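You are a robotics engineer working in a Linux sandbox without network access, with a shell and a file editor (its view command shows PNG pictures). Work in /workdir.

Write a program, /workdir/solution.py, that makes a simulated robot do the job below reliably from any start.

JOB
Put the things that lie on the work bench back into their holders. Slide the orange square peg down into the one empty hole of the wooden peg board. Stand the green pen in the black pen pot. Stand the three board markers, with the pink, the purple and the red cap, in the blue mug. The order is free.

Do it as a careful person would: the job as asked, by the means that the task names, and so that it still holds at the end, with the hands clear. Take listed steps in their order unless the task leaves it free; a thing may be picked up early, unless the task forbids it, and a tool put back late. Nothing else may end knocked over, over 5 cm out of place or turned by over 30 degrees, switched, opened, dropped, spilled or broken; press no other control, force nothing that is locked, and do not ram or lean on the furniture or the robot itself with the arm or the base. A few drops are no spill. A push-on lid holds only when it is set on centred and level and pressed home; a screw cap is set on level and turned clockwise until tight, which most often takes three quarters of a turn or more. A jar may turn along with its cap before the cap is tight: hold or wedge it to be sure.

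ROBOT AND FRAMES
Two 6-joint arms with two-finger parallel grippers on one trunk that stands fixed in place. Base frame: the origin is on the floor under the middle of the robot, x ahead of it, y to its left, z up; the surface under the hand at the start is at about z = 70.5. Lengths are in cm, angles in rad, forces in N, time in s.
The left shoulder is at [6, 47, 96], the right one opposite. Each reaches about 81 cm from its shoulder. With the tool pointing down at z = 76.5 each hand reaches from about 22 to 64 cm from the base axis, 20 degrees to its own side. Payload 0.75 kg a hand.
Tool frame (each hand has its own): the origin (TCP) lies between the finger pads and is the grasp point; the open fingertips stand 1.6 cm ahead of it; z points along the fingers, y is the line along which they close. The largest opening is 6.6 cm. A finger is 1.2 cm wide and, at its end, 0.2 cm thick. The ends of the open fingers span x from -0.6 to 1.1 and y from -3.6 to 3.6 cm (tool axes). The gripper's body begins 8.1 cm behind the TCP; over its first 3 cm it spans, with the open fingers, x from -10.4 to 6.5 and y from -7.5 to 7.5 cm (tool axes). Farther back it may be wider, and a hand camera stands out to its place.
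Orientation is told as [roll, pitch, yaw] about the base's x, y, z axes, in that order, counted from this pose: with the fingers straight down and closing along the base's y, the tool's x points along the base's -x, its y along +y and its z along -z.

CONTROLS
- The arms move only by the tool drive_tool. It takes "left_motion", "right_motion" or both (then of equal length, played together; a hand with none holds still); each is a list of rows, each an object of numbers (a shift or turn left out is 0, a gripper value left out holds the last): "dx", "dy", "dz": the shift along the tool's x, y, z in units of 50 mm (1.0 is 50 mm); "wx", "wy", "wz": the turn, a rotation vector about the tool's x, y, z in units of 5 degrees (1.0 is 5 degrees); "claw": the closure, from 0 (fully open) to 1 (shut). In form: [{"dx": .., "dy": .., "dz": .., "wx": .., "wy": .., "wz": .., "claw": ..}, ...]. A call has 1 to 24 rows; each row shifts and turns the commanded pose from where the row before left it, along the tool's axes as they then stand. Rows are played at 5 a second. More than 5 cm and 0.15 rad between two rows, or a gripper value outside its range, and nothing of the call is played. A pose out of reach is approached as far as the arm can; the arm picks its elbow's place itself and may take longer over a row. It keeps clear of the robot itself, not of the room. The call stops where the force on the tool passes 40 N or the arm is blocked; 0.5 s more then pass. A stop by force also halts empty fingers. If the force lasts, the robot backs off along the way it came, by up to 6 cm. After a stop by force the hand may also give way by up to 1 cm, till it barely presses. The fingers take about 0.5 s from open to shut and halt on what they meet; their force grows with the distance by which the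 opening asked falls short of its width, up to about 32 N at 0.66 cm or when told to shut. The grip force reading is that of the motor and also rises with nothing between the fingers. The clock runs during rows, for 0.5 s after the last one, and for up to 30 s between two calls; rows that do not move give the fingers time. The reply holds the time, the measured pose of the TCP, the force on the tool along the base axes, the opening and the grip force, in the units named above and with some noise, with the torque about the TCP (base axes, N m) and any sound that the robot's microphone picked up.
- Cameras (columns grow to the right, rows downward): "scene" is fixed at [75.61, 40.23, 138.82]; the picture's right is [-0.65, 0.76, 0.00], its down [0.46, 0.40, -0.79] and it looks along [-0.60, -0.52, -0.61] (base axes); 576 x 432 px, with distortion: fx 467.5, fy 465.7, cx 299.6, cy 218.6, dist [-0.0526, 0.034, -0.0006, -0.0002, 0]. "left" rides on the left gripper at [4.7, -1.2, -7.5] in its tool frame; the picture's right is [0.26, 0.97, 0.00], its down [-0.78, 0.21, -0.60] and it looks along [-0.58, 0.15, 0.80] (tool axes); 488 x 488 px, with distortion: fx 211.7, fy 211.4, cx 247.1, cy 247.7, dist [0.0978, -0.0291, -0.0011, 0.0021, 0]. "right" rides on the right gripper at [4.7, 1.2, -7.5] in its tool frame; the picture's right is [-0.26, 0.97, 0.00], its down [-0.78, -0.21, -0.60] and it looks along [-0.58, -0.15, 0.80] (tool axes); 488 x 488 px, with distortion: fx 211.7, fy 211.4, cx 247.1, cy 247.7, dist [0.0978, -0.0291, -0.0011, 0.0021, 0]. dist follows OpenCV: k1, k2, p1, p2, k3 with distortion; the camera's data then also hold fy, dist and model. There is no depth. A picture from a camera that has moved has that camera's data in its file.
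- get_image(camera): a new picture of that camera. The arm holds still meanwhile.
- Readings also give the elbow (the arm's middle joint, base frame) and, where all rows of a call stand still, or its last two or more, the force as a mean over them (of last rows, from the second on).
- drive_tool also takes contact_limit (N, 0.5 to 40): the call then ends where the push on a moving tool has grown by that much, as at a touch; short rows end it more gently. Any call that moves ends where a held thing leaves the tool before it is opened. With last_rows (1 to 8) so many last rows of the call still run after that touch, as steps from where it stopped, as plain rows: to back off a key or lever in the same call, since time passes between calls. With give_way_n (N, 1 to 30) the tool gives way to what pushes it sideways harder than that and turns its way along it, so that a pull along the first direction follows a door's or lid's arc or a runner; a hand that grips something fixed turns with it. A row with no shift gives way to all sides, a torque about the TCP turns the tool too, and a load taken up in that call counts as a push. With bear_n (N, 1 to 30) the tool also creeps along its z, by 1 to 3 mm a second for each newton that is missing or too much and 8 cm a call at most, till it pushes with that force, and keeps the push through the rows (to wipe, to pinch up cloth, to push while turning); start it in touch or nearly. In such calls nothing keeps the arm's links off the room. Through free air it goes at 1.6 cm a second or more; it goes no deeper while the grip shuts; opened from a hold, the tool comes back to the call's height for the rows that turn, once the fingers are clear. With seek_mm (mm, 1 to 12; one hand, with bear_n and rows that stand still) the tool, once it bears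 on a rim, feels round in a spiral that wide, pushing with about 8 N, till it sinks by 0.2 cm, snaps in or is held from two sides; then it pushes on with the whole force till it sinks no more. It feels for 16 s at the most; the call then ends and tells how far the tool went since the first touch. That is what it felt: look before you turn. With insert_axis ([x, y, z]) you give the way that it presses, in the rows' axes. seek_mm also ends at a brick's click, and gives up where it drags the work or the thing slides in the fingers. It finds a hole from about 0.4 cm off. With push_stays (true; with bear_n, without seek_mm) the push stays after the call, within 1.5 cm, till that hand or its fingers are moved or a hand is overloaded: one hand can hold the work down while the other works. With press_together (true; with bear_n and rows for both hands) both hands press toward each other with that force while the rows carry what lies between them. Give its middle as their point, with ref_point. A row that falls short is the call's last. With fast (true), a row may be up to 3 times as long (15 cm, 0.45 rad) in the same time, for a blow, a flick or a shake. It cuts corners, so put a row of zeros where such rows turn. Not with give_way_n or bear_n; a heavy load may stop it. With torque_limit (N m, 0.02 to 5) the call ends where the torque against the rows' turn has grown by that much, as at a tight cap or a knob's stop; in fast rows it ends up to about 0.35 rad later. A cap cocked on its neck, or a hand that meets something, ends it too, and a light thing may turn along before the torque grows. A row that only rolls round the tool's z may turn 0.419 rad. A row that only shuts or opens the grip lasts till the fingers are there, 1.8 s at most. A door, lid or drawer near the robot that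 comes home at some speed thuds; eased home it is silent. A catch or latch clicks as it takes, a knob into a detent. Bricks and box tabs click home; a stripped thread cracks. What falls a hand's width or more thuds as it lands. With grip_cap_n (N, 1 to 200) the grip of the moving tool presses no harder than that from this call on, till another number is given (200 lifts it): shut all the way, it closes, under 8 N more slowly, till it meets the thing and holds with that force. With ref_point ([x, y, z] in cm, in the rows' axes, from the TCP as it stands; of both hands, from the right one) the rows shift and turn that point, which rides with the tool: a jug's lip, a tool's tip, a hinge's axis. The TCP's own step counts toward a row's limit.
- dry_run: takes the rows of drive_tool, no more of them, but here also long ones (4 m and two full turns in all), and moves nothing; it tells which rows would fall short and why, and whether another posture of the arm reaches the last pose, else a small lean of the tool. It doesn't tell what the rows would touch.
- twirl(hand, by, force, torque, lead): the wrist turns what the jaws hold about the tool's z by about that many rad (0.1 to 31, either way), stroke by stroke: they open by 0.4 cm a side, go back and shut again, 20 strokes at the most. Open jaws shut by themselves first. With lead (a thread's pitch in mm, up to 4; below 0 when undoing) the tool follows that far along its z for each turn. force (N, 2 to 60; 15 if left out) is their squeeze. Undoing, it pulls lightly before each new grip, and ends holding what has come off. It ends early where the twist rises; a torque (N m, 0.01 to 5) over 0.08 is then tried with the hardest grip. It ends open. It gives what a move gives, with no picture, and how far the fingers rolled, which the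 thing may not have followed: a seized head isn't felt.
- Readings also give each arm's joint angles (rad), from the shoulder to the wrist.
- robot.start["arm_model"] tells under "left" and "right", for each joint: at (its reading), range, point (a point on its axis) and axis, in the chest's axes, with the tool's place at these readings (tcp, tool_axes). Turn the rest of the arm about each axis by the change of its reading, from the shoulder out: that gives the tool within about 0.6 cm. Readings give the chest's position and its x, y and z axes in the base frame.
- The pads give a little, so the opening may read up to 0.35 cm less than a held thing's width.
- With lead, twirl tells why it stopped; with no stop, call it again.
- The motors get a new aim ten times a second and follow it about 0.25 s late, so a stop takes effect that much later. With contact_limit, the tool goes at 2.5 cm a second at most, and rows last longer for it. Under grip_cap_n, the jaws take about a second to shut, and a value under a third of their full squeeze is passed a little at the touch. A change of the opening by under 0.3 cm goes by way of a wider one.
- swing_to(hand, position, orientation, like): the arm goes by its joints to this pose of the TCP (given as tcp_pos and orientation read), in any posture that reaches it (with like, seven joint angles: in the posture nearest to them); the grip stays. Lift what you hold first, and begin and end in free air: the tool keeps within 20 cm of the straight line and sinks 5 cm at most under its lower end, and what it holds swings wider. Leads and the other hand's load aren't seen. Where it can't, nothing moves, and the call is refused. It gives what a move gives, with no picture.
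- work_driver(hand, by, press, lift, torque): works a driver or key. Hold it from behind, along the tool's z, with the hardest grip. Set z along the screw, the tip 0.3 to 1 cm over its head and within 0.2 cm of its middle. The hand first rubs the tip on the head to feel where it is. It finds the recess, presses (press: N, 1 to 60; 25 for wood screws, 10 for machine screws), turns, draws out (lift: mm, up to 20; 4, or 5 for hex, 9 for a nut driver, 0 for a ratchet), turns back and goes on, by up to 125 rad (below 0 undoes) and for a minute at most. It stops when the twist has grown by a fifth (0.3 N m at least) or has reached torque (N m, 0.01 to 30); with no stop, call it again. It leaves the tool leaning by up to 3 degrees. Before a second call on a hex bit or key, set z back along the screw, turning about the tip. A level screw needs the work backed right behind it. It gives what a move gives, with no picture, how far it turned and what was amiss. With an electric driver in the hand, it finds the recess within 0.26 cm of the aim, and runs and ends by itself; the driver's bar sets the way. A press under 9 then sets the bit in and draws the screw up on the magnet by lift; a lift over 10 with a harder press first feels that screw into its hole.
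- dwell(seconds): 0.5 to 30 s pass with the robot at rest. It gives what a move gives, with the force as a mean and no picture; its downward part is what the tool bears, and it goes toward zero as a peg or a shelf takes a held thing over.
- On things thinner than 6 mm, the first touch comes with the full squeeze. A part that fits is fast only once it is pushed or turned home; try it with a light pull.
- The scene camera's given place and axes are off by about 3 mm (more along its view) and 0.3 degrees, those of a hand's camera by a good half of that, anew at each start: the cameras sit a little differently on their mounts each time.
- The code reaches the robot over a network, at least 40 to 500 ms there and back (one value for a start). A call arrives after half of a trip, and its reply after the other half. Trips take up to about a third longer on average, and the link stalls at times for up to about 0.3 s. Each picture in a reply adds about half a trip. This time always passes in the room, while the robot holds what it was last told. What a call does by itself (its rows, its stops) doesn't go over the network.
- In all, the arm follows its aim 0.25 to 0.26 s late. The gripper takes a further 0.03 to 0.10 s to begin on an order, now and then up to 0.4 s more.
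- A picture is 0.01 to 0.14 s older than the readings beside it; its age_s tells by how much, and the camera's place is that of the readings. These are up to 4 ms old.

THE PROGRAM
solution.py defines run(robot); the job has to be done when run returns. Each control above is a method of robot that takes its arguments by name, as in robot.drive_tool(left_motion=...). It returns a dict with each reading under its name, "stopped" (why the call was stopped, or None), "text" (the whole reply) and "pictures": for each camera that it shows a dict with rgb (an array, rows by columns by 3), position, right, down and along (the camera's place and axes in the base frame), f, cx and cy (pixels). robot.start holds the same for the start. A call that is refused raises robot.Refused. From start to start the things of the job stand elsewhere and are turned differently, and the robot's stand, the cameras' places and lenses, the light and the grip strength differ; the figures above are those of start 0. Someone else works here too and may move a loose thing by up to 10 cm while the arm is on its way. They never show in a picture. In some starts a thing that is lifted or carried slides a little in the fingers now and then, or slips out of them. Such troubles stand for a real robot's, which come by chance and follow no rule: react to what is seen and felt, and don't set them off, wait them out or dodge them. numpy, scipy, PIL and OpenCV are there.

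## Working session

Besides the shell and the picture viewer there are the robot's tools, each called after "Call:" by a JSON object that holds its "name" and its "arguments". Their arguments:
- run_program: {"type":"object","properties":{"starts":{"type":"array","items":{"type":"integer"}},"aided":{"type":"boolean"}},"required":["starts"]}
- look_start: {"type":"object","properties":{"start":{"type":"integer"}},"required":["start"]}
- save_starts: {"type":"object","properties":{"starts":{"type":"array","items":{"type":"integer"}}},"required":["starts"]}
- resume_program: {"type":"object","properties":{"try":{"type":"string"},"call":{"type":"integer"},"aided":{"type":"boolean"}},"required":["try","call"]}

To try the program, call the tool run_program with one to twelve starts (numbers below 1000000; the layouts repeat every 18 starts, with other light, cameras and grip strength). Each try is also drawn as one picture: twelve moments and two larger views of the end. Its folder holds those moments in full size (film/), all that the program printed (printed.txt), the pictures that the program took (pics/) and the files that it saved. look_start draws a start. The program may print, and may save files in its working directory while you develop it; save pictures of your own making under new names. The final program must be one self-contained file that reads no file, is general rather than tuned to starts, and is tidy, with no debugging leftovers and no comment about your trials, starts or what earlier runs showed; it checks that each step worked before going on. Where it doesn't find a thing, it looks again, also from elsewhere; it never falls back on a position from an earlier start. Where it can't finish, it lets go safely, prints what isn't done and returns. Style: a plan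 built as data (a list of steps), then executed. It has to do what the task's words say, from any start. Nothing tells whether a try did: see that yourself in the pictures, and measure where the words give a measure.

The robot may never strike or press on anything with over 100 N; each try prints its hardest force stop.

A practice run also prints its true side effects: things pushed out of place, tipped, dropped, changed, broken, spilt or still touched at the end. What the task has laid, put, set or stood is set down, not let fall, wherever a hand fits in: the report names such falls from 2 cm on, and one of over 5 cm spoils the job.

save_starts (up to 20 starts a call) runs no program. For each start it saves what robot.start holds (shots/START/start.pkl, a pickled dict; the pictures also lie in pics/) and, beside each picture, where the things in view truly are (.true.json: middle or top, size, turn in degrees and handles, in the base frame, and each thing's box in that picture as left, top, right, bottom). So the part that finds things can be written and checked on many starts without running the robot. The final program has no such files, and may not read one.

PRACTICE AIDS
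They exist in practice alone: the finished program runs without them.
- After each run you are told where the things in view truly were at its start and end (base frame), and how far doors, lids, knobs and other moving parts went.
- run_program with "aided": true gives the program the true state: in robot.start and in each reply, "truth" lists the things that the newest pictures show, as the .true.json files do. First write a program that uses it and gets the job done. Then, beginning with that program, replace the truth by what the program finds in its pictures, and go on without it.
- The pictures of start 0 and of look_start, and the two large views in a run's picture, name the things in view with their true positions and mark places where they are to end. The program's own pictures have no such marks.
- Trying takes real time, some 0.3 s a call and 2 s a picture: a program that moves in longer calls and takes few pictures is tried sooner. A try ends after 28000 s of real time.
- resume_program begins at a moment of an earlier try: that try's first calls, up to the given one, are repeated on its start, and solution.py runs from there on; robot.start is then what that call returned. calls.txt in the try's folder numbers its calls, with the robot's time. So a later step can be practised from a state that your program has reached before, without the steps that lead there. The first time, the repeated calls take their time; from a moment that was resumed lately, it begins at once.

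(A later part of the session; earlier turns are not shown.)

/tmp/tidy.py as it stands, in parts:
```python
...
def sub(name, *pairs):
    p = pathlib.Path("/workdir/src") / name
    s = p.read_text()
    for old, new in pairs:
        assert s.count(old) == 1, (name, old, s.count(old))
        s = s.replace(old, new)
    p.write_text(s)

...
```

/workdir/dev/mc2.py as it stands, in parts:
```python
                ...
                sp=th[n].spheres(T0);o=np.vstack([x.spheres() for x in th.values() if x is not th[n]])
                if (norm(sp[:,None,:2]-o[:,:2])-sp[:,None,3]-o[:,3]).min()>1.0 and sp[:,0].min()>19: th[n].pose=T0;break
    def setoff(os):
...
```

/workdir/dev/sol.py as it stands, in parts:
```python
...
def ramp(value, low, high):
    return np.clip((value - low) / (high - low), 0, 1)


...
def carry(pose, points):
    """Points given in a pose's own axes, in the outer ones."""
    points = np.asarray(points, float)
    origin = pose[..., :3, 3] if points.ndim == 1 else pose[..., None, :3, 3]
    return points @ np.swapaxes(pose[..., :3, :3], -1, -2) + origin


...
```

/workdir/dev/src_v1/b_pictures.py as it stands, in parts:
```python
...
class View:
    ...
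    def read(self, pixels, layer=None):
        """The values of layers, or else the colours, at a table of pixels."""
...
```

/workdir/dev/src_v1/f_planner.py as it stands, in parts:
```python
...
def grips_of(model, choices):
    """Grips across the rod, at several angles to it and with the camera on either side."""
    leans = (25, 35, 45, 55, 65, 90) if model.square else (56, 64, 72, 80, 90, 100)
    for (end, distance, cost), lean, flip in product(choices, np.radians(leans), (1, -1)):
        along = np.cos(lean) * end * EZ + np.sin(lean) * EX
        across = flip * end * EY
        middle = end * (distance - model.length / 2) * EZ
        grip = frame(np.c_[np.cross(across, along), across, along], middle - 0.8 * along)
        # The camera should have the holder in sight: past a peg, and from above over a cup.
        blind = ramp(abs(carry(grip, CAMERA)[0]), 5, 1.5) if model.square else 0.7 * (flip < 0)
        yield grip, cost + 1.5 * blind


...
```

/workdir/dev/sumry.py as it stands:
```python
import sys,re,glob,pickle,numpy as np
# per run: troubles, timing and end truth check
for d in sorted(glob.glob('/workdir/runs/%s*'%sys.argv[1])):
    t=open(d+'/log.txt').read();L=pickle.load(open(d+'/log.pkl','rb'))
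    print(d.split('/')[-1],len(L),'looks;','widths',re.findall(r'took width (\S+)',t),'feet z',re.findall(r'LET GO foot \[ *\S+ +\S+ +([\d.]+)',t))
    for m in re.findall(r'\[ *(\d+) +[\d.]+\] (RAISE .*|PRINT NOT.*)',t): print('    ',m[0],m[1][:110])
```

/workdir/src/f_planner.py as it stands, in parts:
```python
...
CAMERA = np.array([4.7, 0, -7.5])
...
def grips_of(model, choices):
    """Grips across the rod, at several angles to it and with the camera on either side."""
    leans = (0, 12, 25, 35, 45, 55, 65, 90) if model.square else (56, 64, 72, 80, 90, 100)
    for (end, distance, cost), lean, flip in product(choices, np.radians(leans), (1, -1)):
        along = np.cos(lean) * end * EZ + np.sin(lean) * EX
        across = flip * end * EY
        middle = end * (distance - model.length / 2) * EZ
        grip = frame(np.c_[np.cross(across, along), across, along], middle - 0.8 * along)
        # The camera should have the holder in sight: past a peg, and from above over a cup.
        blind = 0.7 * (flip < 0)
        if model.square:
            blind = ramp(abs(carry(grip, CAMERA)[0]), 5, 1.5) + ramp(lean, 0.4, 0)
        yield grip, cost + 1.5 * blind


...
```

Call:
{"name": "run_program", "arguments": {"starts": [305,306,310,311,300,303], "aided": true}}

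```text
start 305: the program ran to its end; ended at 260 s after 104 calls; force stops 0; side effects: none; picture: runs/024_start305/film.png
truly, at the start (base frame, cm): square peg middle [51.7, 13.2, 74.2], turned 157.0 degrees; left peg hole top [62.0, 11.5, 71.3], turned -90.0 degrees; pen middle [27.6, 23.0, 71.0], turned -85.0 degrees; pen pot middle [51.4, 23.5, 75.4], turned -119.0 degrees; board marker middle [41.9, -5.1, 71.4], turned -90.0 degrees; mug middle [50.4, -14.8, 75.2], turned 91.0 degrees; board marker middle [39.6, 10.9, 71.4], turned -90.0 degrees; board marker middle [48.6, 8.9, 71.4], turned -90.0 degrees; marker cap middle [47.8, -5.1, 71.4], turned -90.0 degrees; marker cap middle [45.5, 10.9, 71.4], turned -90.0 degrees; square peg middle [62.0, 0.5, 75.0], turned -90.0 degrees; marker cap middle [54.5, 8.9, 71.4], turned -90.0 degrees; square peg middle [62.0, 6.0, 75.0], turned -90.0 degrees; kitchen scale tare button middle [56.4, 41.5, 72.4], slid to -0.0 (shut 0.0, open 0.2); peg board middle [62.0, 6.0, 72.2], turned -90.0 degrees
truly, at the end (base frame, cm): square peg middle [62.0, 11.6, 75.0], turned -90.0 degrees; left peg hole top [62.0, 11.5, 71.3], turned -90.0 degrees; pen middle [27.6, 23.0, 71.0], turned -85.0 degrees; pen pot middle [51.4, 23.5, 75.4], turned -119.0 degrees; board marker middle [41.9, -5.1, 71.4], turned -90.0 degrees; mug middle [50.4, -14.8, 75.2], turned 91.0 degrees; board marker middle [39.6, 10.9, 71.4], turned -90.0 degrees; board marker middle [48.6, 8.9, 71.4], turned -90.0 degrees
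truly, parts that move: kitchen scale tare button slides from 0 (shut) to 2 (open) mm: -0 at the start, -0 to -0 on the way, -0 at the end
cpu 42

start 306: the program ran to its end; ended at 197 s after 74 calls; force stops 0; side effects: none; picture: runs/024_start306/film.png
truly, at the start (base frame, cm): square peg middle [41.6, -5.1, 74.2], turned -45.0 degrees; left peg hole top [52.0, 1.5, 71.3], turned -90.0 degrees; pen middle [30.3, 14.4, 71.0], turned -96.0 degrees; pen pot middle [41.0, 15.5, 75.4], turned -115.0 degrees; board marker middle [31.9, -15.1, 71.4], turned -90.0 degrees; mug middle [33.7, -24.0, 75.2], turned -15.0 degrees; board marker middle [29.6, 0.9, 71.4], turned -90.0 degrees; board marker middle [38.6, -1.1, 71.4], turned -90.0 degrees; marker cap middle [37.8, -15.1, 71.4], turned -90.0 degrees; square peg middle [52.0, -9.5, 75.0], turned -90.0 degrees; square peg middle [52.0, -4.0, 75.0], turned -90.0 degrees; marker cap middle [35.5, 0.9, 71.4], turned -90.0 degrees; marker cap middle [44.5, -1.1, 71.4], turned -90.0 degrees; peg board middle [52.0, -4.0, 72.2], turned -90.0 degrees; wooden bar middle [70.5, -18.5, 72.6], turned -84.0 degrees; knobbly ball middle [69.7, -29.6, 74.2]
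truly, at the end (base frame, cm): square peg middle [52.0, 1.6, 75.0], turned 0.0 degrees; left peg hole top [52.0, 1.5, 71.3], turned -90.0 degrees; pen middle [30.3, 14.4, 71.0], turned -96.0 degrees; pen pot middle [41.0, 15.5, 75.4], turned -115.0 degrees; board marker middle [31.9, -15.1, 71.4], turned -90.0 degrees; mug middle [33.7, -24.0, 75.2], turned -15.0 degrees; board marker middle [29.6, 0.9, 71.4], turned -90.0 degrees; board marker middle [38.6, -1.1, 71.4], turned -90.0 degrees; marker cap middle [37.8, -15.1, 71.4], turned -90.0 degrees
truly, parts that move: kitchen scale tare button slides from 0 (shut) to 2 (open) mm: -0 at the start, -0 to -0 on the way, -0 at the end
cpu 37

start 310: the program ran to its end; ended at 210 s after 87 calls; force stops 0; side effects: none; picture: runs/024_start310/film.png
truly, at the start (base frame, cm): square peg middle [34.4, 13.0, 74.2], turned -73.0 degrees; left peg hole top [52.0, 1.5, 71.3], turned -90.0 degrees; pen middle [29.2, 13.7, 71.0], turned 105.0 degrees; pen pot middle [46.1, 14.7, 75.4], turned 63.0 degrees; board marker middle [31.9, -15.1, 71.4], turned -90.0 degrees; mug middle [52.3, -25.0, 75.2], turned -34.0 degrees; board marker middle [29.6, 0.9, 71.4], turned -90.0 degrees; board marker middle [38.6, -1.1, 71.4], turned -90.0 degrees; marker cap middle [35.5, 0.9, 71.4], turned -90.0 degrees; marker cap middle [44.5, -1.1, 71.4], turned -90.0 degrees; square peg middle [52.0, -4.0, 75.0], turned -90.0 degrees; peg board middle [52.0, -4.0, 72.2], turned -90.0 degrees; marker cap middle [37.8, -15.1, 71.4], turned -90.0 degrees; square peg middle [52.0, -9.5, 75.0], turned -90.0 degrees; kitchen scale middle [55.0, 37.0, 71.4], turned -90.0 degrees
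truly, at the end (base frame, cm): square peg middle [51.8, 1.6, 75.0], turned -91.0 degrees; left peg hole top [51.9, 1.5, 71.3], turned -90.0 degrees; pen middle [29.2, 13.7, 71.0], turned 105.0 degrees; pen pot middle [46.1, 14.7, 75.4], turned 63.0 degrees; board marker middle [31.9, -15.1, 71.4], turned -90.0 degrees; mug middle [52.3, -25.0, 75.2], turned -34.0 degrees; board marker middle [29.6, 0.9, 71.4], turned -90.0 degrees; board marker middle [38.6, -1.1, 71.4], turned -90.0 degrees; marker cap middle [37.8, -15.1, 71.4], turned -90.0 degrees
truly, parts that move: kitchen scale tare button slides from 0 (shut) to 2 (open) mm: -0 at the start, -0 to -0 on the way, -0 at the end
cpu 40

start 311: the program ran to its end; ended at 197 s after 78 calls; force stops 0; side effects: none; picture: runs/024_start311/film.png
truly, at the start (base frame, cm): square peg middle [41.6, 8.7, 74.2], turned 97.0 degrees; left peg hole top [52.0, 6.5, 71.3], turned -90.0 degrees; pen middle [29.7, 37.7, 71.0], turned -29.0 degrees; pen pot middle [39.6, 22.1, 75.4], turned 143.0 degrees; board marker middle [31.9, -10.1, 71.4], turned -90.0 degrees; mug middle [39.4, -21.5, 75.2], turned -175.0 degrees; board marker middle [29.6, 5.9, 71.4], turned -90.0 degrees; board marker middle [38.6, 3.9, 71.4], turned -90.0 degrees; marker cap middle [37.8, -10.1, 71.4], turned -90.0 degrees; square peg middle [52.0, -4.5, 75.0], turned -90.0 degrees; square peg middle [52.0, 1.0, 75.0], turned -90.0 degrees; marker cap middle [35.5, 5.9, 71.4], turned -90.0 degrees; marker cap middle [44.5, 3.9, 71.4], turned -90.0 degrees; kitchen scale tare button middle [46.4, 36.5, 72.4], slid to -0.0 (shut 0.0, open 0.2); peg board middle [52.0, 1.0, 72.2], turned -90.0 degrees; kitchen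 scale middle [55.0, 42.0, 71.4], turned -90.0 degrees
truly, at the end (base frame, cm): square peg middle [52.0, 6.5, 75.0], turned -1.0 degrees; left peg hole top [51.9, 6.5, 71.3], turned -90.0 degrees; pen middle [29.7, 37.7, 71.0], turned -29.0 degrees; pen pot middle [39.6, 22.1, 75.4], turned 143.0 degrees; board marker middle [31.9, -10.1, 71.4], turned -90.0 degrees; mug middle [39.4, -21.5, 75.2], turned -175.0 degrees; board marker middle [29.6, 5.9, 71.4], turned -90.0 degrees; board marker middle [38.6, 3.9, 71.4], turned -90.0 degrees; kitchen scale tare button middle [46.4, 36.5, 72.4], slid to -0.0 (shut 0.0, open 0.2); kitchen scale middle [55.0, 42.0, 71.4], turned -90.0 degrees; marker cap middle [37.8, -10.1, 71.4], turned -90.0 degrees
truly, parts that move: kitchen scale tare button slides from 0 (shut) to 2 (open) mm: -0 at the start, -0 to -0 on the way, -0 at the end; dial turns from 0 (shut) to 355 (open) degrees: 0 at the start, 0 to 0 on the way, 0 at the end
cpu 36

start 300: the program ran to its end; ended at 210 s after 80 calls; force stops 0; side effects: none; picture: runs/024_start300/film.png
truly, at the start (base frame, cm): square peg middle [48.4, 15.6, 74.2], turned -149.0 degrees; left peg hole top [57.0, 6.5, 71.3], turned -90.0 degrees; pen middle [38.0, 17.6, 71.0], turned 179.0 degrees; pen pot middle [51.6, 24.9, 75.4], turned 6.0 degrees; board marker middle [36.9, -10.1, 71.4], turned -90.0 degrees; mug middle [48.6, -26.3, 75.2], turned 119.0 degrees; board marker middle [34.7, 5.9, 71.4], turned -90.0 degrees; board marker middle [43.7, 3.9, 71.4], turned -90.0 degrees; marker cap middle [42.8, -10.1, 71.4], turned -90.0 degrees; marker cap middle [40.5, 5.9, 71.4], turned -90.0 degrees; kitchen scale tare button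 middle [51.4, 36.5, 72.4], slid to -0.0 (shut 0.0, open 0.2); square peg middle [57.0, -4.5, 75.0], turned -90.0 degrees; marker cap middle [49.5, 3.9, 71.4], turned -90.0 degrees
truly, at the end (base frame, cm): square peg middle [56.9, 6.6, 75.0], turned 179.0 degrees; left peg hole top [57.0, 6.5, 71.3], turned -90.0 degrees; pen middle [38.0, 17.6, 71.0], turned 179.0 degrees; pen pot middle [51.6, 24.9, 75.4], turned 6.0 degrees; board marker middle [36.9, -10.1, 71.4], turned -90.0 degrees; mug middle [48.6, -26.3, 75.2], turned 119.0 degrees; board marker middle [34.7, 5.9, 71.4], turned -90.0 degrees; board marker middle [43.7, 3.9, 71.4], turned -90.0 degrees
truly, parts that move: kitchen scale tare button slides from 0 (shut) to 2 (open) mm: -0 at the start, -0 to -0 on the way, -0 at the end
cpu 28

start 303: the program ran to its end; ended at 213 s after 79 calls; force stops 0; side effects: none; picture: runs/024_start303/film.png
truly, at the start (base frame, cm): square peg middle [43.6, 10.8, 74.2], turned -2.0 degrees; left peg hole top [52.0, 6.5, 71.3], turned -90.0 degrees; pen middle [27.1, 11.8, 71.0], turned -165.0 degrees; pen pot middle [37.6, 30.4, 75.4], turned -108.0 degrees; board marker middle [31.9, -10.1, 71.4], turned -90.0 degrees; mug middle [41.5, -21.9, 75.2], turned -25.0 degrees; board marker middle [29.6, 5.9, 71.4], turned -90.0 degrees; board marker middle [38.6, 3.9, 71.4], turned -90.0 degrees; marker cap middle [37.8, -10.1, 71.4], turned -90.0 degrees; square peg middle [52.0, -4.5, 75.0], turned -90.0 degrees; square peg middle [52.0, 1.0, 75.0], turned -90.0 degrees; marker cap middle [35.5, 5.9, 71.4], turned -90.0 degrees; marker cap middle [44.5, 3.9, 71.4], turned -90.0 degrees; peg board middle [52.0, 1.0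, 72.2], turned -90.0 degrees; kitchen scale tare button middle [46.4, 36.5, 72.4], slid to -0.0 (shut 0.0, open 0.2)
truly, at the end (base frame, cm): square peg middle [51.9, 6.6, 75.0], turned -91.0 degrees; left peg hole top [52.0, 6.5, 71.3], turned -90.0 degrees; pen middle [27.1, 11.8, 71.0], turned -165.0 degrees; pen pot middle [37.6, 30.4, 75.4], turned -108.0 degrees; board marker middle [31.9, -10.1, 71.4], turned -90.0 degrees; mug middle [41.5, -21.9, 75.2], turned -25.0 degrees; board marker middle [29.6, 5.9, 71.4], turned -90.0 degrees; board marker middle [38.6, 3.9, 71.4], turned -90.0 degrees; marker cap middle [35.5, 5.9, 71.4], turned -90.0 degrees; marker cap middle [37.8, -10.1, 71.4], turned -90.0 degrees
truly, parts that move: kitchen scale tare button slides from 0 (shut) to 2 (open) mm: -0 at the start, -0 to -0 on the way, -0 at the end
cpu 43
```

```bash
cd /workdir && for d in runs/024_*; do echo $d; grep -h "TAKE\|RAISE\|HOLD\|REPLY\|LET GO" $d/log.txt | cut -c1-170; done; echo; sed -n '/HOLD/,$p' runs/024_start310/log.txt | grep nudge | tail -22
```

```text
runs/024_start300
[ 24  77.9] TAKE orange peg left end-1 d2.2 a55 f-1 cost0.0 at[48.32 14.78 76.46] q[ 0.97  0.94  1.38 -1.11  1.15  2.31]
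[ 48 133.2] look#5 1.6s green pen unseen; HOLD orange peg d[-0.16  0.1   0.18] [-0.1  0.2  0.3]
[ 56 149.9] look#6 1.7s green pen unseen; HOLD orange peg d[ 0.06 -0.03 -0.03] [ 0. -1. -0.]
[ 71 182.0] LET GO foot [57.35  6.29 71.35] width 2.06
runs/024_start303
[ 24  67.0] TAKE orange peg left end-1 d2.2 a55 f-1 cost0.0 at[42.99 10.3  76.46] q[ 1.    0.76  1.82 -1.66  0.79  2.47]
[ 41 112.1] look#5 4.1s peg board unseen; green pen unseen; purple marker unseen; red marker unseen; HOLD orange peg d[-0.23  0.02  0.34] [-1.  -0.4  0.7]
[ 42 112.1] look#6 1.8s peg board unseen; orange peg unseen; green pen unseen; purple marker unseen; red marker unseen; HOLD orange peg d[0. 0. 0.] [0. 0. 0.]
[ 46 134.6] look#7 0.8s HOLD orange peg d[ 0.07 -0.    0.1 ] [ 0.2 -0.6 -0.2]
[ 51 150.9] look#8 3.3s green pen unseen; purple marker unseen; red marker unseen; HOLD orange peg d[0.   0.01 0.22] [-0.2  0.2 -1.3]
[ 60 167.2] look#9 2.3s orange peg unseen; green pen unseen; HOLD orange peg d[0. 0. 0.] [0. 0. 0.]
[ 70 186.9] LET GO foot [52.02  6.09 71.4 ] width 2.12
runs/024_start305
[ 24  69.0] TAKE orange peg left end-1 d2.5 a12 f-1 cost1.2 at[51.48 13.12 76.78] q[ 0.53  1.    0.93  0.29  1.23 -1.55]
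[ 45 127.0] look#5 1.0s green pen moved [ 0.14 -0.49  0.  ]; HOLD orange peg d[ 0.07 -0.07  0.26] [0.1 0.3 0.1]
[ 52 141.8] LET GO foot [35.96  4.05 70.56] width 2.07
[ 58 158.9] TAKE orange peg left end-1 d2.3 a45 f-1 cost0.0 at[35.46  4.05 76.57] q[ 1.19  0.77  1.62 -1.1   0.83  2.04]
[ 77 200.8] look#8 1.7s pen pot unseen; green pen unseen; HOLD orange peg d[ 0.05 -0.08  0.04] [-0.2  0.1 -1. ]
[ 87 218.3] look#9 1.8s green pen unseen; HOLD orange peg d[ 0.01  0.01 -0.04] [ 0.   0.3 -0. ]
[ 95 234.2] LET GO foot [61.65 11.25 71.45] width 2.08
runs/024_start306
[ 24  75.1] TAKE orange peg left end-1 d2.2 a55 f-1 cost1.3 at[40.94 -5.08 76.46] q[ 1.11  0.9   1.5  -2.03  0.38  2.33]
[ 41 121.7] look#5 2.1s blue mug unseen; pink marker unseen; HOLD orange peg d[-0.12 -0.1  -0.01] [-0.7  0.1  0. ]
[ 50 139.9] look#6 3.9s pink marker unseen; red marker unseen; HOLD orange peg d[ 0.03 -0.03 -0.03] [-0.1 -0.6  0. ]
[ 65 171.2] LET GO foot [51.81  1.23 71.42] width 2.09
runs/024_start310
[ 24  74.6] TAKE orange peg left end-1 d2.3 a45 f-1 cost0.2 at[33.83 12.87 76.57] q[ 1.24  0.69  1.85 -1.18  0.9   2.36]
[ 40 112.3] look#5 2.3s purple marker unseen; red marker unseen; HOLD orange peg d[-0.09  0.11 -0.02] [0.3 0.5 0.1]
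[ 49 129.2] look#6 3.8s purple marker unseen; red marker unseen; HOLD orange peg d[-0.    0.02  0.03] [ 0.3 -0.1  0.1]
[ 63 155.2] look#7 4.0s purple marker unseen; red marker unseen; HOLD orange peg d[-0.02 -0.04 -0.08] [0.4 0.3 0.1]
[ 78 185.3] LET GO foot [52.05  1.71 71.44] width 2.11
runs/024_start311
[ 24  75.7] TAKE orange peg left end-1 d2.3 a45 f-1 cost0.0 at[41.65  8.57 76.57] q[ 1.07  0.77  1.66 -1.16  0.76  2.09]
[ 41 121.9] look#5 1.5s green pen unseen; HOLD orange peg d[ 0.1   0.14 -0.15] [ 0.3 -0.2  0. ]
[ 50 137.9] look#6 1.1s green pen unseen; HOLD orange peg d[ 0.21 -0.06 -0.18] [ 1.4  4.5 -0.8]
[ 60 154.5] look#7 2.0s green pen unseen; HOLD orange peg d[-0.2   0.09  0.03] [-1.  -4.8  0.7]
[ 69 172.9] LET GO foot [52.57  6.55 71.32] width 2.08

[ 52 139.4]     nudge mm [-0.7  1.6 -0.9] -> [ 1.4 -1.5  1.9]
[ 53 140.9]     nudge mm [ 1.4 -1.5  1.9] -> [ 3.  -0.8  2.8]
[ 54 142.6]     nudge mm [ 3.  -0.8  2.8] -> [-0.1 -0.5  0. ]
[ 55 144.1]     nudge mm [-0.1 -0.5  3.5] -> [-0.4 -1.5  2. ]
[ 56 145.9]     nudge mm [-0.4 -1.5  5.5] -> [ 0.4 -1.5  4.9]
[ 57 147.9]     nudge mm [ 0.4 -1.5  9.4] -> [ 2.5 -2.5  9. ]
[ 60 153.4]     nudge mm [-1.1  2.7 -7.3] -> [-1.2  2.7 -4.2]
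[ 61 155.2]     nudge mm [-1.2  2.7 -4.2] -> [0.1 0.9 1.2]
[ 65 164.4]     nudge mm [-0.4  0.3  7.1] -> [-1.2  0.  -0.8]
[ 66 165.9]     nudge mm [-1.2  0.  -0.8] -> [-0.  -0.6 -0.4]
[ 67 167.5]     nudge mm [-0.  -0.6 -0.4] -> [-0.4  1.2  1.1]
[ 68 169.0]     nudge mm [-0.4  1.2  1.1] -> [0.8 1.  0.9]
[ 69 170.6]     nudge mm [0.8 1.  0.9] -> [ 0.5 -2.5 -0.5]
[ 70 172.1]     nudge mm [ 0.5 -2.5 -0.5] -> [ 1.9 -0.8 -0.7]
[ 71 173.7]     nudge mm [ 1.9 -0.8 -0.7] -> [ 1.3  0.2 -0.4]
[ 72 175.2]     nudge mm [ 1.3  0.2 -0.4] -> [-1.1 -0.3  0.1]
[ 73 176.8]     nudge mm [-1.1 -0.3  3.6] -> [-0.9  1.3  1.6]
[ 74 178.5]     nudge mm [-0.9  1.3  5.1] -> [-0.6  1.1 -0.6]
[ 75 180.3]     nudge mm [-0.6  1.1  3.9] -> [-1.   1.2  0.7]
[ 76 182.1]     nudge mm [-1.   1.2  6.7] -> [ 0.   1.  -0.9]
[ 77 183.8]     nudge mm [0.  1.  5.1] -> [-0.7  0.5 -0.4]
[ 78 185.3]     nudge mm [-0.7  0.5  3.6] -> [-1.5  0.8  0.4]
```

```bash
cd /workdir && cat > /tmp/edit5.py <<'EOF'
exec(open('/tmp/tidy.py').read().split('sub("b_pictures.py"')[0])
sub("f_planner.py",
 ('''        blind = 0.7 * (flip < 0)
        if model.square:
            blind = ramp(abs(carry(grip, CAMERA)[0]), 5, 1.5) + ramp(lean, 0.4, 0)
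        yield''','''        blind = ramp(abs(carry(grip, CAMERA)[0]), 5, 1.5) if model.square else 0.7 * (flip < 0)
        yield'''))
EOF
python /tmp/edit5.py && dev/build.sh debug && cd dev && sed -i 's/if (norm(sp\[:,None,:2\]-o\[:,:2\])-sp\[:,None,3\]-o\[:,3\]).min()>1.0 and/if min(norm(sp[:,:2]-th[c].pose[:2,3]).min() if c!=n else 9 for c in ("pot","mug"))>4 and min(norm(x.pose[:2,3]-T0[:2,3]) for x in th.values() if x is not th[n])>5 and (norm(sp[:,None,:2]-o[:,:2])-sp[:,None,3]-o[:,3]).min()>1.0 and/' mc2.py && (OMP_NUM_THREADS=1 nohup python mc2.py 1 144 > /tmp/mc2_a.txt 2>&1 ; OMP_NUM_THREADS=1 nohup python mc2.py 2 120 wild > /tmp/mc2_b.txt 2>&1 ) > /dev/null 2>&1 &
sleep 2
```

```text
(no output)
```

Call:
{"name": "run_program", "arguments": {"starts": [307,312,313,314,315,316,317,323,325], "aided": true}}

```text
start 307: the program ran to its end; ended at 680 s after 287 calls; force stops 0; side effects: none; picture: runs/025_start307/film.png
truly, at the start (base frame, cm): square peg middle [45.2, 8.5, 74.2], turned 61.0 degrees; left peg hole top [52.0, 6.5, 71.3], turned -90.0 degrees; pen middle [31.8, 16.2, 71.0], turned 93.0 degrees; pen pot middle [44.7, 18.0, 75.4], turned 111.0 degrees; board marker middle [31.9, -10.1, 71.4], turned -90.0 degrees; mug middle [46.6, -25.8, 75.2], turned 38.0 degrees; board marker middle [29.7, 5.9, 71.4], turned -90.0 degrees; board marker middle [38.7, 3.9, 71.4], turned -90.0 degrees; marker cap middle [37.8, -10.1, 71.4], turned -90.0 degrees; square peg middle [52.0, -4.5, 75.0], turned -90.0 degrees; marker cap middle [35.5, 5.9, 71.4], turned -90.0 degrees; square peg middle [52.0, 1.0, 75.0], turned -90.0 degrees; marker cap middle [44.5, 3.9, 71.4], turned -90.0 degrees; peg board middle [52.0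, 1.0, 72.2], turned -90.0 degrees; kitchen scale tare button middle [46.4, 36.5, 72.4], slid to -0.0 (shut 0.0, open 0.2)
truly, at the end (base frame, cm): square peg middle [51.9, 6.6, 75.0], turned 0.0 degrees; left peg hole top [52.0, 6.5, 71.3], turned -90.0 degrees; pen middle [46.1, 15.8, 77.9], turned 121.0 degrees; pen pot middle [44.7, 18.0, 75.4], turned 111.0 degrees; board marker middle [46.2, -29.3, 79.2], turned 19.0 degrees; mug middle [46.6, -25.8, 75.2], turned 38.0 degrees; board marker middle [46.6, -24.8, 79.2], turned -169.0 degrees; board marker middle [43.6, -26.9, 79.2], turned 90.0 degrees
truly, parts that move: kitchen scale tare button slides from 0 (shut) to 2 (open) mm: -0 at the start, -0 to -0 on the way, -0 at the end
[29] trouble: the planned grip does not suit the orange peg
cpu 99

start 312: the program ran to its end; ended at 544 s after 236 calls; force stops 0; side effects: none; picture: runs/025_start312/film.png
truly, at the start (base frame, cm): square peg middle [45.0, -10.5, 74.2], turned -70.0 degrees; left peg hole top [52.0, 1.5, 71.3], turned -90.0 degrees; pen middle [25.7, 15.2, 71.0], turned 27.0 degrees; pen pot middle [54.0, 14.0, 75.4], turned -144.0 degrees; board marker middle [31.9, -15.1, 71.4], turned -90.0 degrees; mug middle [46.5, -29.2, 75.2], turned -52.0 degrees; board marker middle [29.6, 0.9, 71.4], turned -90.0 degrees; board marker middle [38.6, -1.1, 71.4], turned -90.0 degrees; marker cap middle [35.5, 0.9, 71.4], turned -90.0 degrees; marker cap middle [44.5, -1.1, 71.4], turned -90.0 degrees; kitchen scale tare button middle [46.4, 31.5, 72.4], slid to -0.0 (shut 0.0, open 0.2); marker cap middle [37.8, -15.1, 71.4], turned -90.0 degrees; square peg middle [52.0, -4.0, 75.0], turned -90.0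 degrees; peg board middle [52.0, -4.0, 72.2], turned -90.0 degrees; square peg middle [52.0, -9.5, 75.0], turned -90.0 degrees; kitchen scale middle [55.0, 37.0, 71.4], turned -90.0 degrees
truly, at the end (base frame, cm): square peg middle [51.9, 1.6, 75.0], turned 0.0 degrees; left peg hole top [52.0, 1.5, 71.3], turned -90.0 degrees; pen middle [56.6, 14.1, 77.9], turned 10.0 degrees; pen pot middle [54.0, 14.0, 75.4], turned -144.0 degrees; board marker middle [47.0, -29.8, 79.2], turned 28.0 degrees; mug middle [46.5, -29.2, 75.2], turned -52.0 degrees; board marker middle [45.5, -25.9, 79.2], turned 74.0 degrees; board marker middle [44.0, -28.7, 79.2], turned 96.0 degrees; kitchen scale tare button middle [46.4, 31.5, 72.4], slid to -0.0 (shut 0.0, open 0.2)
truly, parts that move: kitchen scale tare button slides from 0 (shut) to 2 (open) mm: -0 at the start, -0 to -0 on the way, -0 at the end; dial turns from 0 (shut) to 355 (open) degrees: 0 at the start, 0 to 0 on the way, 0 at the end
cpu 87

start 313: the program ran to its end; ended at 580 s after 245 calls; force stops 0; side effects: none; picture: runs/025_start313/film.png
truly, at the start (base frame, cm): square peg middle [35.1, 11.6, 74.2], turned 160.0 degrees; left peg hole top [52.0, 1.5, 71.3], turned -90.0 degrees; pen middle [27.0, 23.1, 71.0], turned -32.0 degrees; pen pot middle [43.6, 13.2, 75.4], turned -111.0 degrees; board marker middle [31.9, -15.1, 71.4], turned -90.0 degrees; mug middle [50.1, -23.1, 75.2], turned 149.0 degrees; board marker middle [29.6, 0.9, 71.4], turned -90.0 degrees; board marker middle [38.6, -1.1, 71.4], turned -90.0 degrees; marker cap middle [35.5, 0.9, 71.4], turned -90.0 degrees; marker cap middle [44.5, -1.1, 71.4], turned -90.0 degrees; marker cap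 middle [37.8, -15.1, 71.4], turned -90.0 degrees; square peg middle [52.0, -4.0, 75.0], turned -90.0 degrees; square peg middle [52.0, -9.5, 75.0], turned -90.0 degrees; kitchen scale tare button middle [46.4, 31.5, 72.4], slid to -0.0 (shut 0.0, open 0.2); peg board middle [52.0, -4.0, 72.2], turned -90.0 degrees; kitchen scale middle [55.0, 37.0, 71.4], turned -90.0 degrees
truly, at the end (base frame, cm): square peg middle [51.5, 1.8, 75.0], turned -1.0 degrees; left peg hole top [51.6, 1.7, 71.3], turned -89.0 degrees; pen middle [42.6, 11.1, 77.7], turned -96.0 degrees; pen pot middle [43.6, 13.2, 75.4], turned -111.0 degrees; board marker middle [50.0, -22.2, 79.1], turned 150.0 degrees; mug middle [50.1, -23.1, 75.2], turned 149.0 degrees; board marker middle [52.4, -22.4, 78.5], turned 167.0 degrees; board marker middle [50.2, -24.9, 79.2], turned -164.0 degrees; kitchen scale tare button middle [46.4, 31.5, 72.4], slid to -0.0 (shut 0.0, open 0.2)
truly, parts that move: kitchen scale tare button slides from 0 (shut) to 2 (open) mm: -0 at the start, -0 to -0 on the way, -0 at the end
cpu 79

start 314: the program ran to its end; ended at 602 s after 255 calls; force stops 0; side effects: none; picture: runs/025_start314/film.png
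truly, at the start (base frame, cm): square peg middle [45.8, 9.8, 74.2], turned -36.0 degrees; left peg hole top [52.0, 1.5, 71.3], turned -90.0 degrees; pen middle [33.2, 17.0, 71.0], turned 108.0 degrees; pen pot middle [53.6, 12.1, 75.4], turned -80.0 degrees; board marker middle [31.9, -15.1, 71.4], turned -90.0 degrees; mug middle [44.0, -24.1, 75.2], turned -178.0 degrees; board marker middle [29.6, 0.9, 71.4], turned -90.0 degrees; board marker middle [38.6, -1.1, 71.4], turned -90.0 degrees; marker cap middle [37.8, -15.1, 71.4], turned -90.0 degrees; square peg middle [52.0, -9.5, 75.0], turned -90.0 degrees; marker cap middle [35.5, 0.9, 71.4], turned -90.0 degrees; square peg middle [52.0, -4.0, 75.0], turned -90.0 degrees; marker cap middle [44.5, -1.1, 71.4], turned -90.0 degrees; peg board middle [52.0, -4.0, 72.2], turned -90.0 degrees
truly, at the end (base frame, cm): square peg middle [52.0, 1.5, 75.0], turned 0.0 degrees; left peg hole top [52.0, 1.5, 71.3], turned -90.0 degrees; pen middle [55.1, 9.9, 77.9], turned 122.0 degrees; pen pot middle [53.6, 12.1, 75.4], turned -80.0 degrees; board marker middle [46.9, -21.8, 79.2], turned 149.0 degrees; mug middle [44.0, -24.1, 75.2], turned -178.0 degrees; board marker middle [44.1, -24.0, 79.2], turned 152.0 degrees; board marker middle [46.8, -25.5, 79.2], turned -150.0 degrees; marker cap middle [44.1, -24.0, 73.3], turned 152.0 degrees; marker cap middle [46.5, -22.9, 73.4], turned 149.0 degrees
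truly, parts that move: kitchen scale tare button slides from 0 (shut) to 2 (open) mm: -0 at the start, -0 to -0 on the way, -0 at the end
cpu 78

start 315: the program ran to its end; ended at 565 s after 240 calls; force stops 0; side effects: none; picture: runs/025_start315/film.png
truly, at the start (base frame, cm): square peg middle [41.5, -1.6, 74.2], turned 111.0 degrees; left peg hole top [52.0, -3.5, 71.3], turned -90.0 degrees; pen middle [25.3, 26.9, 71.0], turned 135.0 degrees; pen pot middle [43.0, 11.6, 75.4], turned -151.0 degrees; board marker middle [31.9, -20.1, 71.4], turned -90.0 degrees; mug middle [34.0, -32.7, 75.2], turned 170.0 degrees; board marker middle [29.6, -4.1, 71.4], turned -90.0 degrees; board marker middle [38.6, -6.1, 71.4], turned -90.0 degrees; marker cap middle [35.5, -4.1, 71.4], turned -90.0 degrees; marker cap middle [37.8, -20.1, 71.4], turned -90.0 degrees; square peg middle [52.0, -14.5, 75.0], turned -90.0 degrees; marker cap middle [44.5, -6.1, 71.4], turned -90.0 degrees; kitchen scale tare button middle [46.4, 26.5, 72.4], slid to -0.0 (shut 0.0, open 0.2); square peg middle [52.0, -9.0, 75.0], turned -90.0 degrees; peg board middle [52.0, -9.0, 72.2], turned -90.0 degrees; kitchen scale middle [55.0, 32.0, 71.4], turned -90.0 degrees
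truly, at the end (base frame, cm): square peg middle [51.8, -3.5, 75.0], turned 90.0 degrees; left peg hole top [51.8, -3.5, 71.3], turned -89.0 degrees; pen middle [44.2, 9.3, 77.8], turned 111.0 degrees; pen pot middle [43.0, 11.6, 75.4], turned -151.0 degrees; board marker middle [35.5, -35.4, 79.1], turned 32.0 degrees; mug middle [34.0, -32.7, 75.2], turned 170.0 degrees; board marker middle [37.5, -34.2, 78.7], turned 32.0 degrees; board marker middle [34.0, -32.9, 79.2], turned 31.0 degrees; marker cap middle [36.1, -32.0, 73.5], turned 32.0 degrees; kitchen scale tare button middle [46.4, 26.5, 72.4], slid to -0.0 (shut 0.0, open 0.2)
truly, parts that move: kitchen scale tare button slides from 0 (shut) to 2 (open) mm: -0 at the start, -0 to -0 on the way, -0 at the end
[183] trouble: the green pen is not where it was
cpu 78

start 316: the program ran to its end; ended at 705 s after 256 calls; force stops 0; side effects: none; picture: runs/025_start316/film.png
truly, at the start (base frame, cm): square peg middle [36.8, -10.2, 74.2], turned -139.0 degrees; left peg hole top [52.0, -3.5, 71.3], turned -90.0 degrees; pen middle [32.5, 29.0, 71.0], turned -128.0 degrees; pen pot middle [50.3, 7.3, 75.4], turned -69.0 degrees; board marker middle [31.9, -20.1, 71.4], turned -90.0 degrees; mug middle [40.9, -36.1, 75.2], turned -137.0 degrees; board marker middle [29.6, -4.1, 71.4], turned -90.0 degrees; board marker middle [38.6, -6.1, 71.4], turned -90.0 degrees; marker cap middle [35.5, -4.1, 71.4], turned -90.0 degrees; marker cap middle [44.5, -6.1, 71.4], turned -90.0 degrees; square peg middle [52.0, -9.0, 75.0], turned -90.0 degrees; kitchen scale tare button middle [46.4, 26.5, 72.4], slid to -0.0 (shut 0.0, open 0.2); peg board middle [52.0, -9.0, 72.2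], turned -90.0 degrees; marker cap middle [37.8, -20.1, 71.4], turned -90.0 degrees; square peg middle [52.0, -14.5, 75.0], turned -90.0 degrees
truly, at the end (base frame, cm): square peg middle [51.9, -3.5, 75.0], turned 91.0 degrees; left peg hole top [52.0, -3.5, 71.3], turned -90.0 degrees; pen middle [52.9, 7.1, 77.9], turned 175.0 degrees; pen pot middle [50.3, 7.3, 75.4], turned -69.0 degrees; board marker middle [43.1, -37.2, 79.1], turned 31.0 degrees; mug middle [40.9, -36.1, 75.2], turned -137.0 degrees; board marker middle [40.3, -34.9, 79.2], turned 28.0 degrees; board marker middle [44.1, -35.7, 78.6], turned 23.0 degrees; kitchen scale tare button middle [46.4, 26.5, 72.4], slid to -0.0 (shut 0.0, open 0.2)
truly, parts that move: kitchen scale tare button slides from 0 (shut) to 2 (open) mm: -0 at the start, -0 to -0 on the way, -0 at the end; dial turns from 0 (shut) to 355 (open) degrees: 0 at the start, 0 to 0 on the way, 0 at the end
cpu 96

start 317: the program ran to its end; ended at 548 s after 229 calls; force stops 0; side effects: none; picture: runs/025_start317/film.png
truly, at the start (base frame, cm): square peg middle [37.2, -12.4, 74.2], turned 78.0 degrees; left peg hole top [52.0, -3.5, 71.3], turned -90.0 degrees; pen middle [32.0, 8.7, 71.0], turned 158.0 degrees; pen pot middle [53.5, 12.2, 75.4], turned -54.0 degrees; board marker middle [31.9, -20.1, 71.4], turned -90.0 degrees; mug middle [41.8, -33.0, 75.2], turned -94.0 degrees; board marker middle [29.6, -4.1, 71.4], turned -90.0 degrees; board marker middle [38.6, -6.1, 71.4], turned -90.0 degrees; marker cap middle [35.5, -4.1, 71.4], turned -90.0 degrees; marker cap middle [37.8, -20.1, 71.4], turned -90.0 degrees; marker cap middle [44.5, -6.1, 71.4], turned -90.0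 degrees; square peg middle [52.0, -9.0, 75.0], turned -90.0 degrees; square peg middle [52.0, -14.5, 75.0], turned -90.0 degrees; kitchen scale tare button middle [46.4, 26.5, 72.4], slid to -0.0 (shut 0.0, open 0.2); peg board middle [52.0, -9.0, 72.2], turned -90.0 degrees
truly, at the end (base frame, cm): square peg middle [52.0, -3.5, 75.0], turned 91.0 degrees; left peg hole top [52.0, -3.5, 71.3], turned -90.0 degrees; pen middle [55.1, 10.0, 77.9], turned 137.0 degrees; pen pot middle [53.5, 12.2, 75.4], turned -54.0 degrees; board marker middle [40.2, -31.1, 79.2], turned 35.0 degrees; mug middle [41.8, -33.0, 75.2], turned -94.0 degrees; board marker middle [41.1, -32.7, 77.4], turned -28.0 degrees; board marker middle [42.1, -29.1, 77.5], turned -136.0 degrees; marker cap middle [41.1, -32.7, 83.3], turned -28.0 degrees; marker cap middle [42.1, -27.7, 83.2], turned -136.0 degrees; marker cap middle [40.2, -31.1, 73.3], turned 35.0 degrees; kitchen scale tare button middle [46.4, 26.5, 72.4], slid to -0.0 (shut 0.0, open 0.2)
truly, parts that move: kitchen scale tare button slides from 0 (shut) to 2 (open) mm: -0 at the start, -0 to -0 on the way, -0 at the end; dial turns from 0 (shut) to 355 (open) degrees: 0 at the start, 0 to 0 on the way, 0 at the end
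cpu 71

start 323: the program ran to its end; ended at 1043 s after 380 calls; force stops 0; side effects: none; picture: runs/025_start323/film.png
truly, at the start (base frame, cm): square peg middle [51.7, 13.2, 74.2], turned 157.0 degrees; left peg hole top [62.0, 11.5, 71.3], turned -90.0 degrees; pen middle [27.6, 23.0, 71.0], turned -85.0 degrees; pen pot middle [51.4, 23.5, 75.4], turned -119.0 degrees; board marker middle [41.9, -5.1, 71.4], turned -90.0 degrees; mug middle [50.4, -14.8, 75.2], turned 91.0 degrees; board marker middle [39.6, 10.9, 71.4], turned -90.0 degrees; board marker middle [48.6, 8.9, 71.4], turned -90.0 degrees; marker cap middle [47.8, -5.1, 71.4], turned -90.0 degrees; marker cap middle [45.5, 10.9, 71.4], turned -90.0 degrees; square peg middle [62.0, 0.5, 75.0], turned -90.0 degrees; marker cap middle [54.5, 8.9, 71.4], turned -90.0 degrees; square peg middle [62.0, 6.0, 75.0], turned -90.0 degrees; peg board middle [62.0, 6.0, 72.2], turned -90.0 degrees; kitchen scale tare button middle [56.4, 41.5, 72.4], slid to -0.0 (shut 0.0, open 0.2)
truly, at the end (base frame, cm): square peg middle [61.8, 11.7, 75.0], turned -90.0 degrees; left peg hole top [61.7, 11.6, 71.3], turned -89.0 degrees; pen middle [53.2, 23.1, 77.4], turned -170.0 degrees; pen pot middle [51.4, 23.5, 75.4], turned -119.0 degrees; board marker middle [52.9, -16.6, 79.2], turned 113.0 degrees; mug middle [50.4, -14.8, 75.2], turned 91.0 degrees; board marker middle [48.9, -15.7, 79.2], turned 48.0 degrees; board marker middle [49.8, -18.0, 79.2], turned 156.0 degrees
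truly, parts that move: kitchen scale tare button slides from 0 (shut) to 2 (open) mm: -0 at the start, -0 to -0 on the way, -0 at the end
cpu 185

start 325: the program ran to its end; ended at 618 s after 285 calls; force stops 0; side effects: none; picture: runs/025_start325/film.png
truly, at the start (base frame, cm): square peg middle [45.2, 8.5, 74.2], turned 61.0 degrees; left peg hole top [52.0, 6.5, 71.3], turned -90.0 degrees; pen middle [31.8, 16.2, 71.0], turned 93.0 degrees; pen pot middle [44.7, 18.0, 75.4], turned 111.0 degrees; board marker middle [31.9, -10.1, 71.4], turned -90.0 degrees; mug middle [46.6, -25.8, 75.2], turned 38.0 degrees; board marker middle [29.7, 5.9, 71.4], turned -90.0 degrees; board marker middle [38.7, 3.9, 71.4], turned -90.0 degrees; marker cap middle [35.5, 5.9, 71.4], turned -90.0 degrees; marker cap middle [44.5, 3.9, 71.4], turned -90.0 degrees; marker cap middle [37.8, -10.1, 71.4], turned -90.0 degrees; square peg middle [52.0, 1.0, 75.0], turned -90.0 degrees; square peg middle [52.0, -4.5, 75.0], turned -90.0 degrees; peg board middle [52.0, 1.0, 72.2], turned -90.0 degrees
truly, at the end (base frame, cm): square peg middle [52.0, 6.5, 75.0], turned -1.0 degrees; left peg hole top [52.0, 6.5, 71.3], turned -90.0 degrees; pen middle [44.7, 18.6, 76.8], turned -53.0 degrees; pen pot middle [44.7, 18.0, 75.4], turned 111.0 degrees; board marker middle [47.5, -26.1, 79.2], turned 62.0 degrees; mug middle [46.6, -25.8, 75.2], turned 38.0 degrees; board marker middle [44.3, -25.3, 79.2], turned 100.0 degrees; board marker middle [47.1, -27.8, 78.8], turned 138.0 degrees
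truly, parts that move: kitchen scale tare button slides from 0 (shut) to 2 (open) mm: -0 at the start, -0 to -0 on the way, -0 at the end; dial turns from 0 (shut) to 355 (open) degrees: 0 at the start, 0 to 0 on the way, 0 at the end
[29] trouble: the planned grip does not suit the orange peg
cpu 83
```

```bash
cd /workdir/dev && python sumry.py 025 | cut -c1-200; grep -h "TAKE\|RAISE\|REPLY\|LET GO\|aim " ../runs/025_start323/log.txt | cut -c1-130; wc -l /tmp/mc2_?.txt; grep -h "UNSUIT\|NOWAY\|none\|STUCK\|FAILED\|^  " /tmp/mc2_?.txt | cut -c1-260
```

```text
025_start307 39 looks; widths ['2.1', '2.09', '1.54', '1.52', '1.52', '1.13'] feet z ['70.77', '71.44', '71.89', '71.95', '71.95', '71.65']
     29 RAISE the planned grip does not suit the orange peg
025_start312 31 looks; widths ['2.09', '1.49', '1.53', '1.5', '0.85'] feet z ['71.36', '71.94', '72.03', '71.83', '71.5']
025_start313 31 looks; widths ['2.07', '1.52', '1.49', '1.5', '0.87'] feet z ['71.29', '71.82', '71.97', '71.92', '71.64']
025_start314 32 looks; widths ['2.06', '2.08', '1.54', '1.52', '1.5', '1.1'] feet z ['70.67', '71.34', '72.01', '71.97', '71.8', '71.75']
025_start315 35 looks; widths ['2.07', '1.52', '1.54', '1.52', '1.09'] feet z ['71.42', '71.93', '71.91', '72.01', '71.77']
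     183 RAISE the green pen is not where it was
025_start316 33 looks; widths ['2.1', '1.47', '1.52', '1.52', '1.09'] feet z ['71.37', '72.02', '72.', '71.85', '71.68']
025_start317 29 looks; widths ['2.1', '1.67', '1.69', '1.54', '1.08'] feet z ['71.59', '72.16', '71.98', '72.22', '71.56']
025_start323 51 looks; widths ['2.09', '2.09', '1.5', '1.48', '1.51', '1.52', '1.11'] feet z ['70.88', '71.3', '71.95', '71.92', '71.3', '72.', '71.49']
025_start325 35 looks; widths ['2.11', '2.11', '1.55', '1.5', '1.52', '1.08'] feet z ['70.57', '71.61', '71.85', '72.04', '72.01', '71.76']
     29 RAISE the planned grip does not suit the orange peg
[ 24  72.5] TAKE orange peg left end-1 d2.5 a12 f-1 cost0.9 at[52.1  13.84 76.78] q[ 0.53  1.    0.94  0.29  1.22 -1.58]
[ 38 112.5] aim left end-1 d2.3 a12 f-1 cost1.0 at[35.71  4.   76.62] q[ 1.01  0.78  1.39 -0.16  0.91  1.13]
[ 42 123.1] aim left end-1 d2.6 a14 f-1 cost1.1 at[35.64  4.01 76.9 ] q[ 1.03  0.77  1.39 -0.21  0.9   1.17]
[ 48 137.9] LET GO foot [35.98  3.94 70.88] width 2.08
[ 54 154.9] TAKE orange peg left end-1 d2.3 a45 f-1 cost0.0 at[35.43  4.06 76.57] q[ 1.2   0.78  1.62 -1.11  0.84  2.06]
[ 66 184.5] aim left end-1 d2.2 a45 f-1 cost1.6 at[61.67 11.88 77.34] q[ 0.68  1.02  1.06 -0.87  0.65  1.34]
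[ 70 192.5] aim left end-1 d2.3 a46 f-1 cost1.7 at[61.63 11.9  77.48] q[ 0.69  1.02  1.08 -0.9   0.64  1.38]
[ 80 210.3] aim left end-1 d2.4 a46 f-1 cost1.9 at[61.65 11.91 77.54] q[ 0.69  1.02  1.08 -0.92  0.64  1.39]
[ 93 235.4] LET GO foot [62.08 12.16 71.3 ] width 2.09
[103 263.3] TAKE pink marker right end+1 d-5.1 a90 f+1 cost0.0 at[37.85 -4.81 72.22] q[0.93 0.92 1.26 0.   0.95 1.01]
[116 296.7] aim right end+1 d-5.0 a90 f+1 cost0.0 at[ 52.34 -16.15  84.09] q[ 0.86  0.76  1.87 -2.15  1.07 -0.36]
[121 310.6] aim right end+1 d-5.2 a91 f+1 cost0.1 at[ 52.29 -16.19  84.27] q[ 0.86  0.77  1.87 -2.16  1.09 -0.34]
[133 333.4] LET GO foot [ 51.53 -16.39  71.95] width 1.52
[139 344.1] TAKE purple marker left end+1 d-5.3 a80 f+1 cost0.1 at[35.35 11.25 72.3 ] q[ 0.92  0.73  1.68 -0.17  0.68  1.08]
[155 391.9] aim left end+1 d-5.2 a80 f+1 cost4.3 at[ 48.12 -14.24  84.26] q[ 1.02  1.14  0.97 -2.49  0.5  -0.54]
[159 403.1] aim left end+1 d-5.4 a80 f+1 cost4.5 at[ 48.23 -14.46  84.42] q[ 1.02  1.15  0.95 -2.48  0.49 -0.56]
[180 442.8] LET GO foot [ 49.23 -15.13  71.92] width 1.48
[186 454.8] TAKE red marker left end+1 d-5.3 a80 f+1 cost0.1 at[44.4   9.24 72.3 ] q[ 0.81  0.92  1.27 -0.11  0.88  0.89]
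[207 515.3] aim left end+1 d-5.4 a80 f+1 cost0.8 at[30.61  0.   72.48] q[ 1.13  0.91  1.26 -0.15  0.94  1.23]
[210 518.5] aim left end+1 d-5.4 a79 f+1 cost0.8 at[30.56  0.01 72.55] q[ 1.13  0.91  1.26 -0.16  0.94  1.24]
[217 536.3] LET GO foot [43.04  0.22 71.3 ] width 1.48
[223 554.1] TAKE red marker right end+1 d-5.3 a80 f+1 cost0.1 at[30.63  0.09 72.3 ] q[ 1.15  0.89  1.33 -0.2   0.85  1.37]
[237 592.1] aim right end+1 d-5.3 a80 f+1 cost0.5 at[ 49.64 -18.78  84.31] q[0.19 0.82 1.69 1.62 1.31 0.71]
[242 607.2] aim right end+1 d-5.4 a81 f+1 cost0.4 at[ 49.74 -19.07  84.45] q[0.18 0.83 1.69 1.63 1.33 0.71]
[259 640.6] LET GO foot [ 50.04 -17.66  72.  ] width 1.52
[265 653.2] TAKE green pen left end-1 d4.9 a90 f+1 cost1.9 at[27.11 28.13 72.22] q[ 0.71  0.45  2.34  0.08  0.39 -0.75]
[285 715.9] aim left end-1 d4.7 a91 f+1 cost0.2 at[51.36 22.29 83.54] q[0.13 0.79 1.81 1.9  1.25 0.49]
[290 729.8] aim left end-1 d4.7 a91 f+1 cost0.2 at[51.39 22.24 83.54] q[0.13 0.79 1.81 1.91 1.24 0.49]
[302 753.9] LET GO foot [51.05 23.09 71.49] width 1.11
   95 /tmp/mc2_a.txt
   92 /tmp/mc2_b.txt
  187 total
8 8s peg UNSUIT UNSUIT l-1 a35 0.3/3.1 | pink r+1 a90 0.0/0.0 | purple r+1 a90 1.0/0.9 | red r+1 a80 0.1/0.3 | pen l-1 a90 1.3/0.1
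8 13s peg l-1 a35 0.4/0.8 | pink r+1 a90 0.0/0.0 | purple UNSUIT UNSUIT r-1 a80 1.2/0.4 | red r-1 a100 1.1/0.3 | pen l-1 a90 1.2/0.1
0 10s peg UNSUIT l-1 a35 2.4/2.6 | pink r-1 a56 0.6/0.0 | purple r+1 a90 0.9/1.1 | red r+1 a80 0.1/0.5 | pen l+1 a72 2.4/0.1
15 36s FAILED peg Rnone Rnone none Rnone Rnone none Rnone Rnone none Rnone Rnone none Rnone Rnone none Rnone Rnone none Rnone Rnone none Rnone Rnone none | pink r+1 a90 0.0/0.0 | purple r+1 a90 1.3/0.7 | red r+1 a64 0.5/0.4 | pen l-1 a80 1.6/0.0
     {'board': ([52.0, 1.0], 0), 'mug': ([44.5, -23.9], -28), 'pot': ([47.3, 17.6], -89), 'peg': ([47.5, 17.0], -22), 'pink': ([45.4, -22.4], 60), 'purple': ([42.6, -24.1], 90), 'red': ([45.5, -25.7], 120), 'pen': ([48.4, 15.7], -60)}
1 212s FAILED peg l-1 a25 0.1/0.4 | pink r+1 a90 0.0/0.0 | purple r+1 a90 1.1/1.2 | red r+1 a64 0.6/0.3 | pen Rnone Rnone none Rnone Rnone none Rnone Rnone none Rnone Rnone none Rnone Rnone none Rnone Rnone none Rnone Rnone none Rnone Rnone none
     {'board': ([52.0, 1.0], 0), 'mug': ([42.9, -22.9], 105), 'pot': ([36.4, 18.3], 38), 'peg': ([52.0, 6.5], -90), 'pink': ([41.9, -21.4], 120), 'purple': ([44.8, -23.1], 75), 'red': ([41.9, -24.7], 60), 'pen': ([22.4, 19.7], -103)}
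8 123s FAILED peg Rnone Rnone none Rnone Rnone none Rnone Rnone none Rnone Rnone none Rnone Rnone none Rnone Rnone none Rnone Rnone none Rnone Rnone none | pink r+1 a90 0.0/0.1 | purple R r+1 a80 0.1/0.2 | red r+1 a80 0.1/0.5 | pen R r-1 a72 2.2/0.0
     {'board': ([52.0, -4.0], 0), 'mug': ([45.4, -22.0], -160), 'pot': ([38.5, 16.1], -92), 'peg': ([44.1, 12.0], -120), 'pink': ([45.4, -20.2], 75), 'purple': ([47.2, -23.0], 105), 'red': ([44.4, -23.8], 15), 'pen': ([37.4, 14.2], -120)}
```

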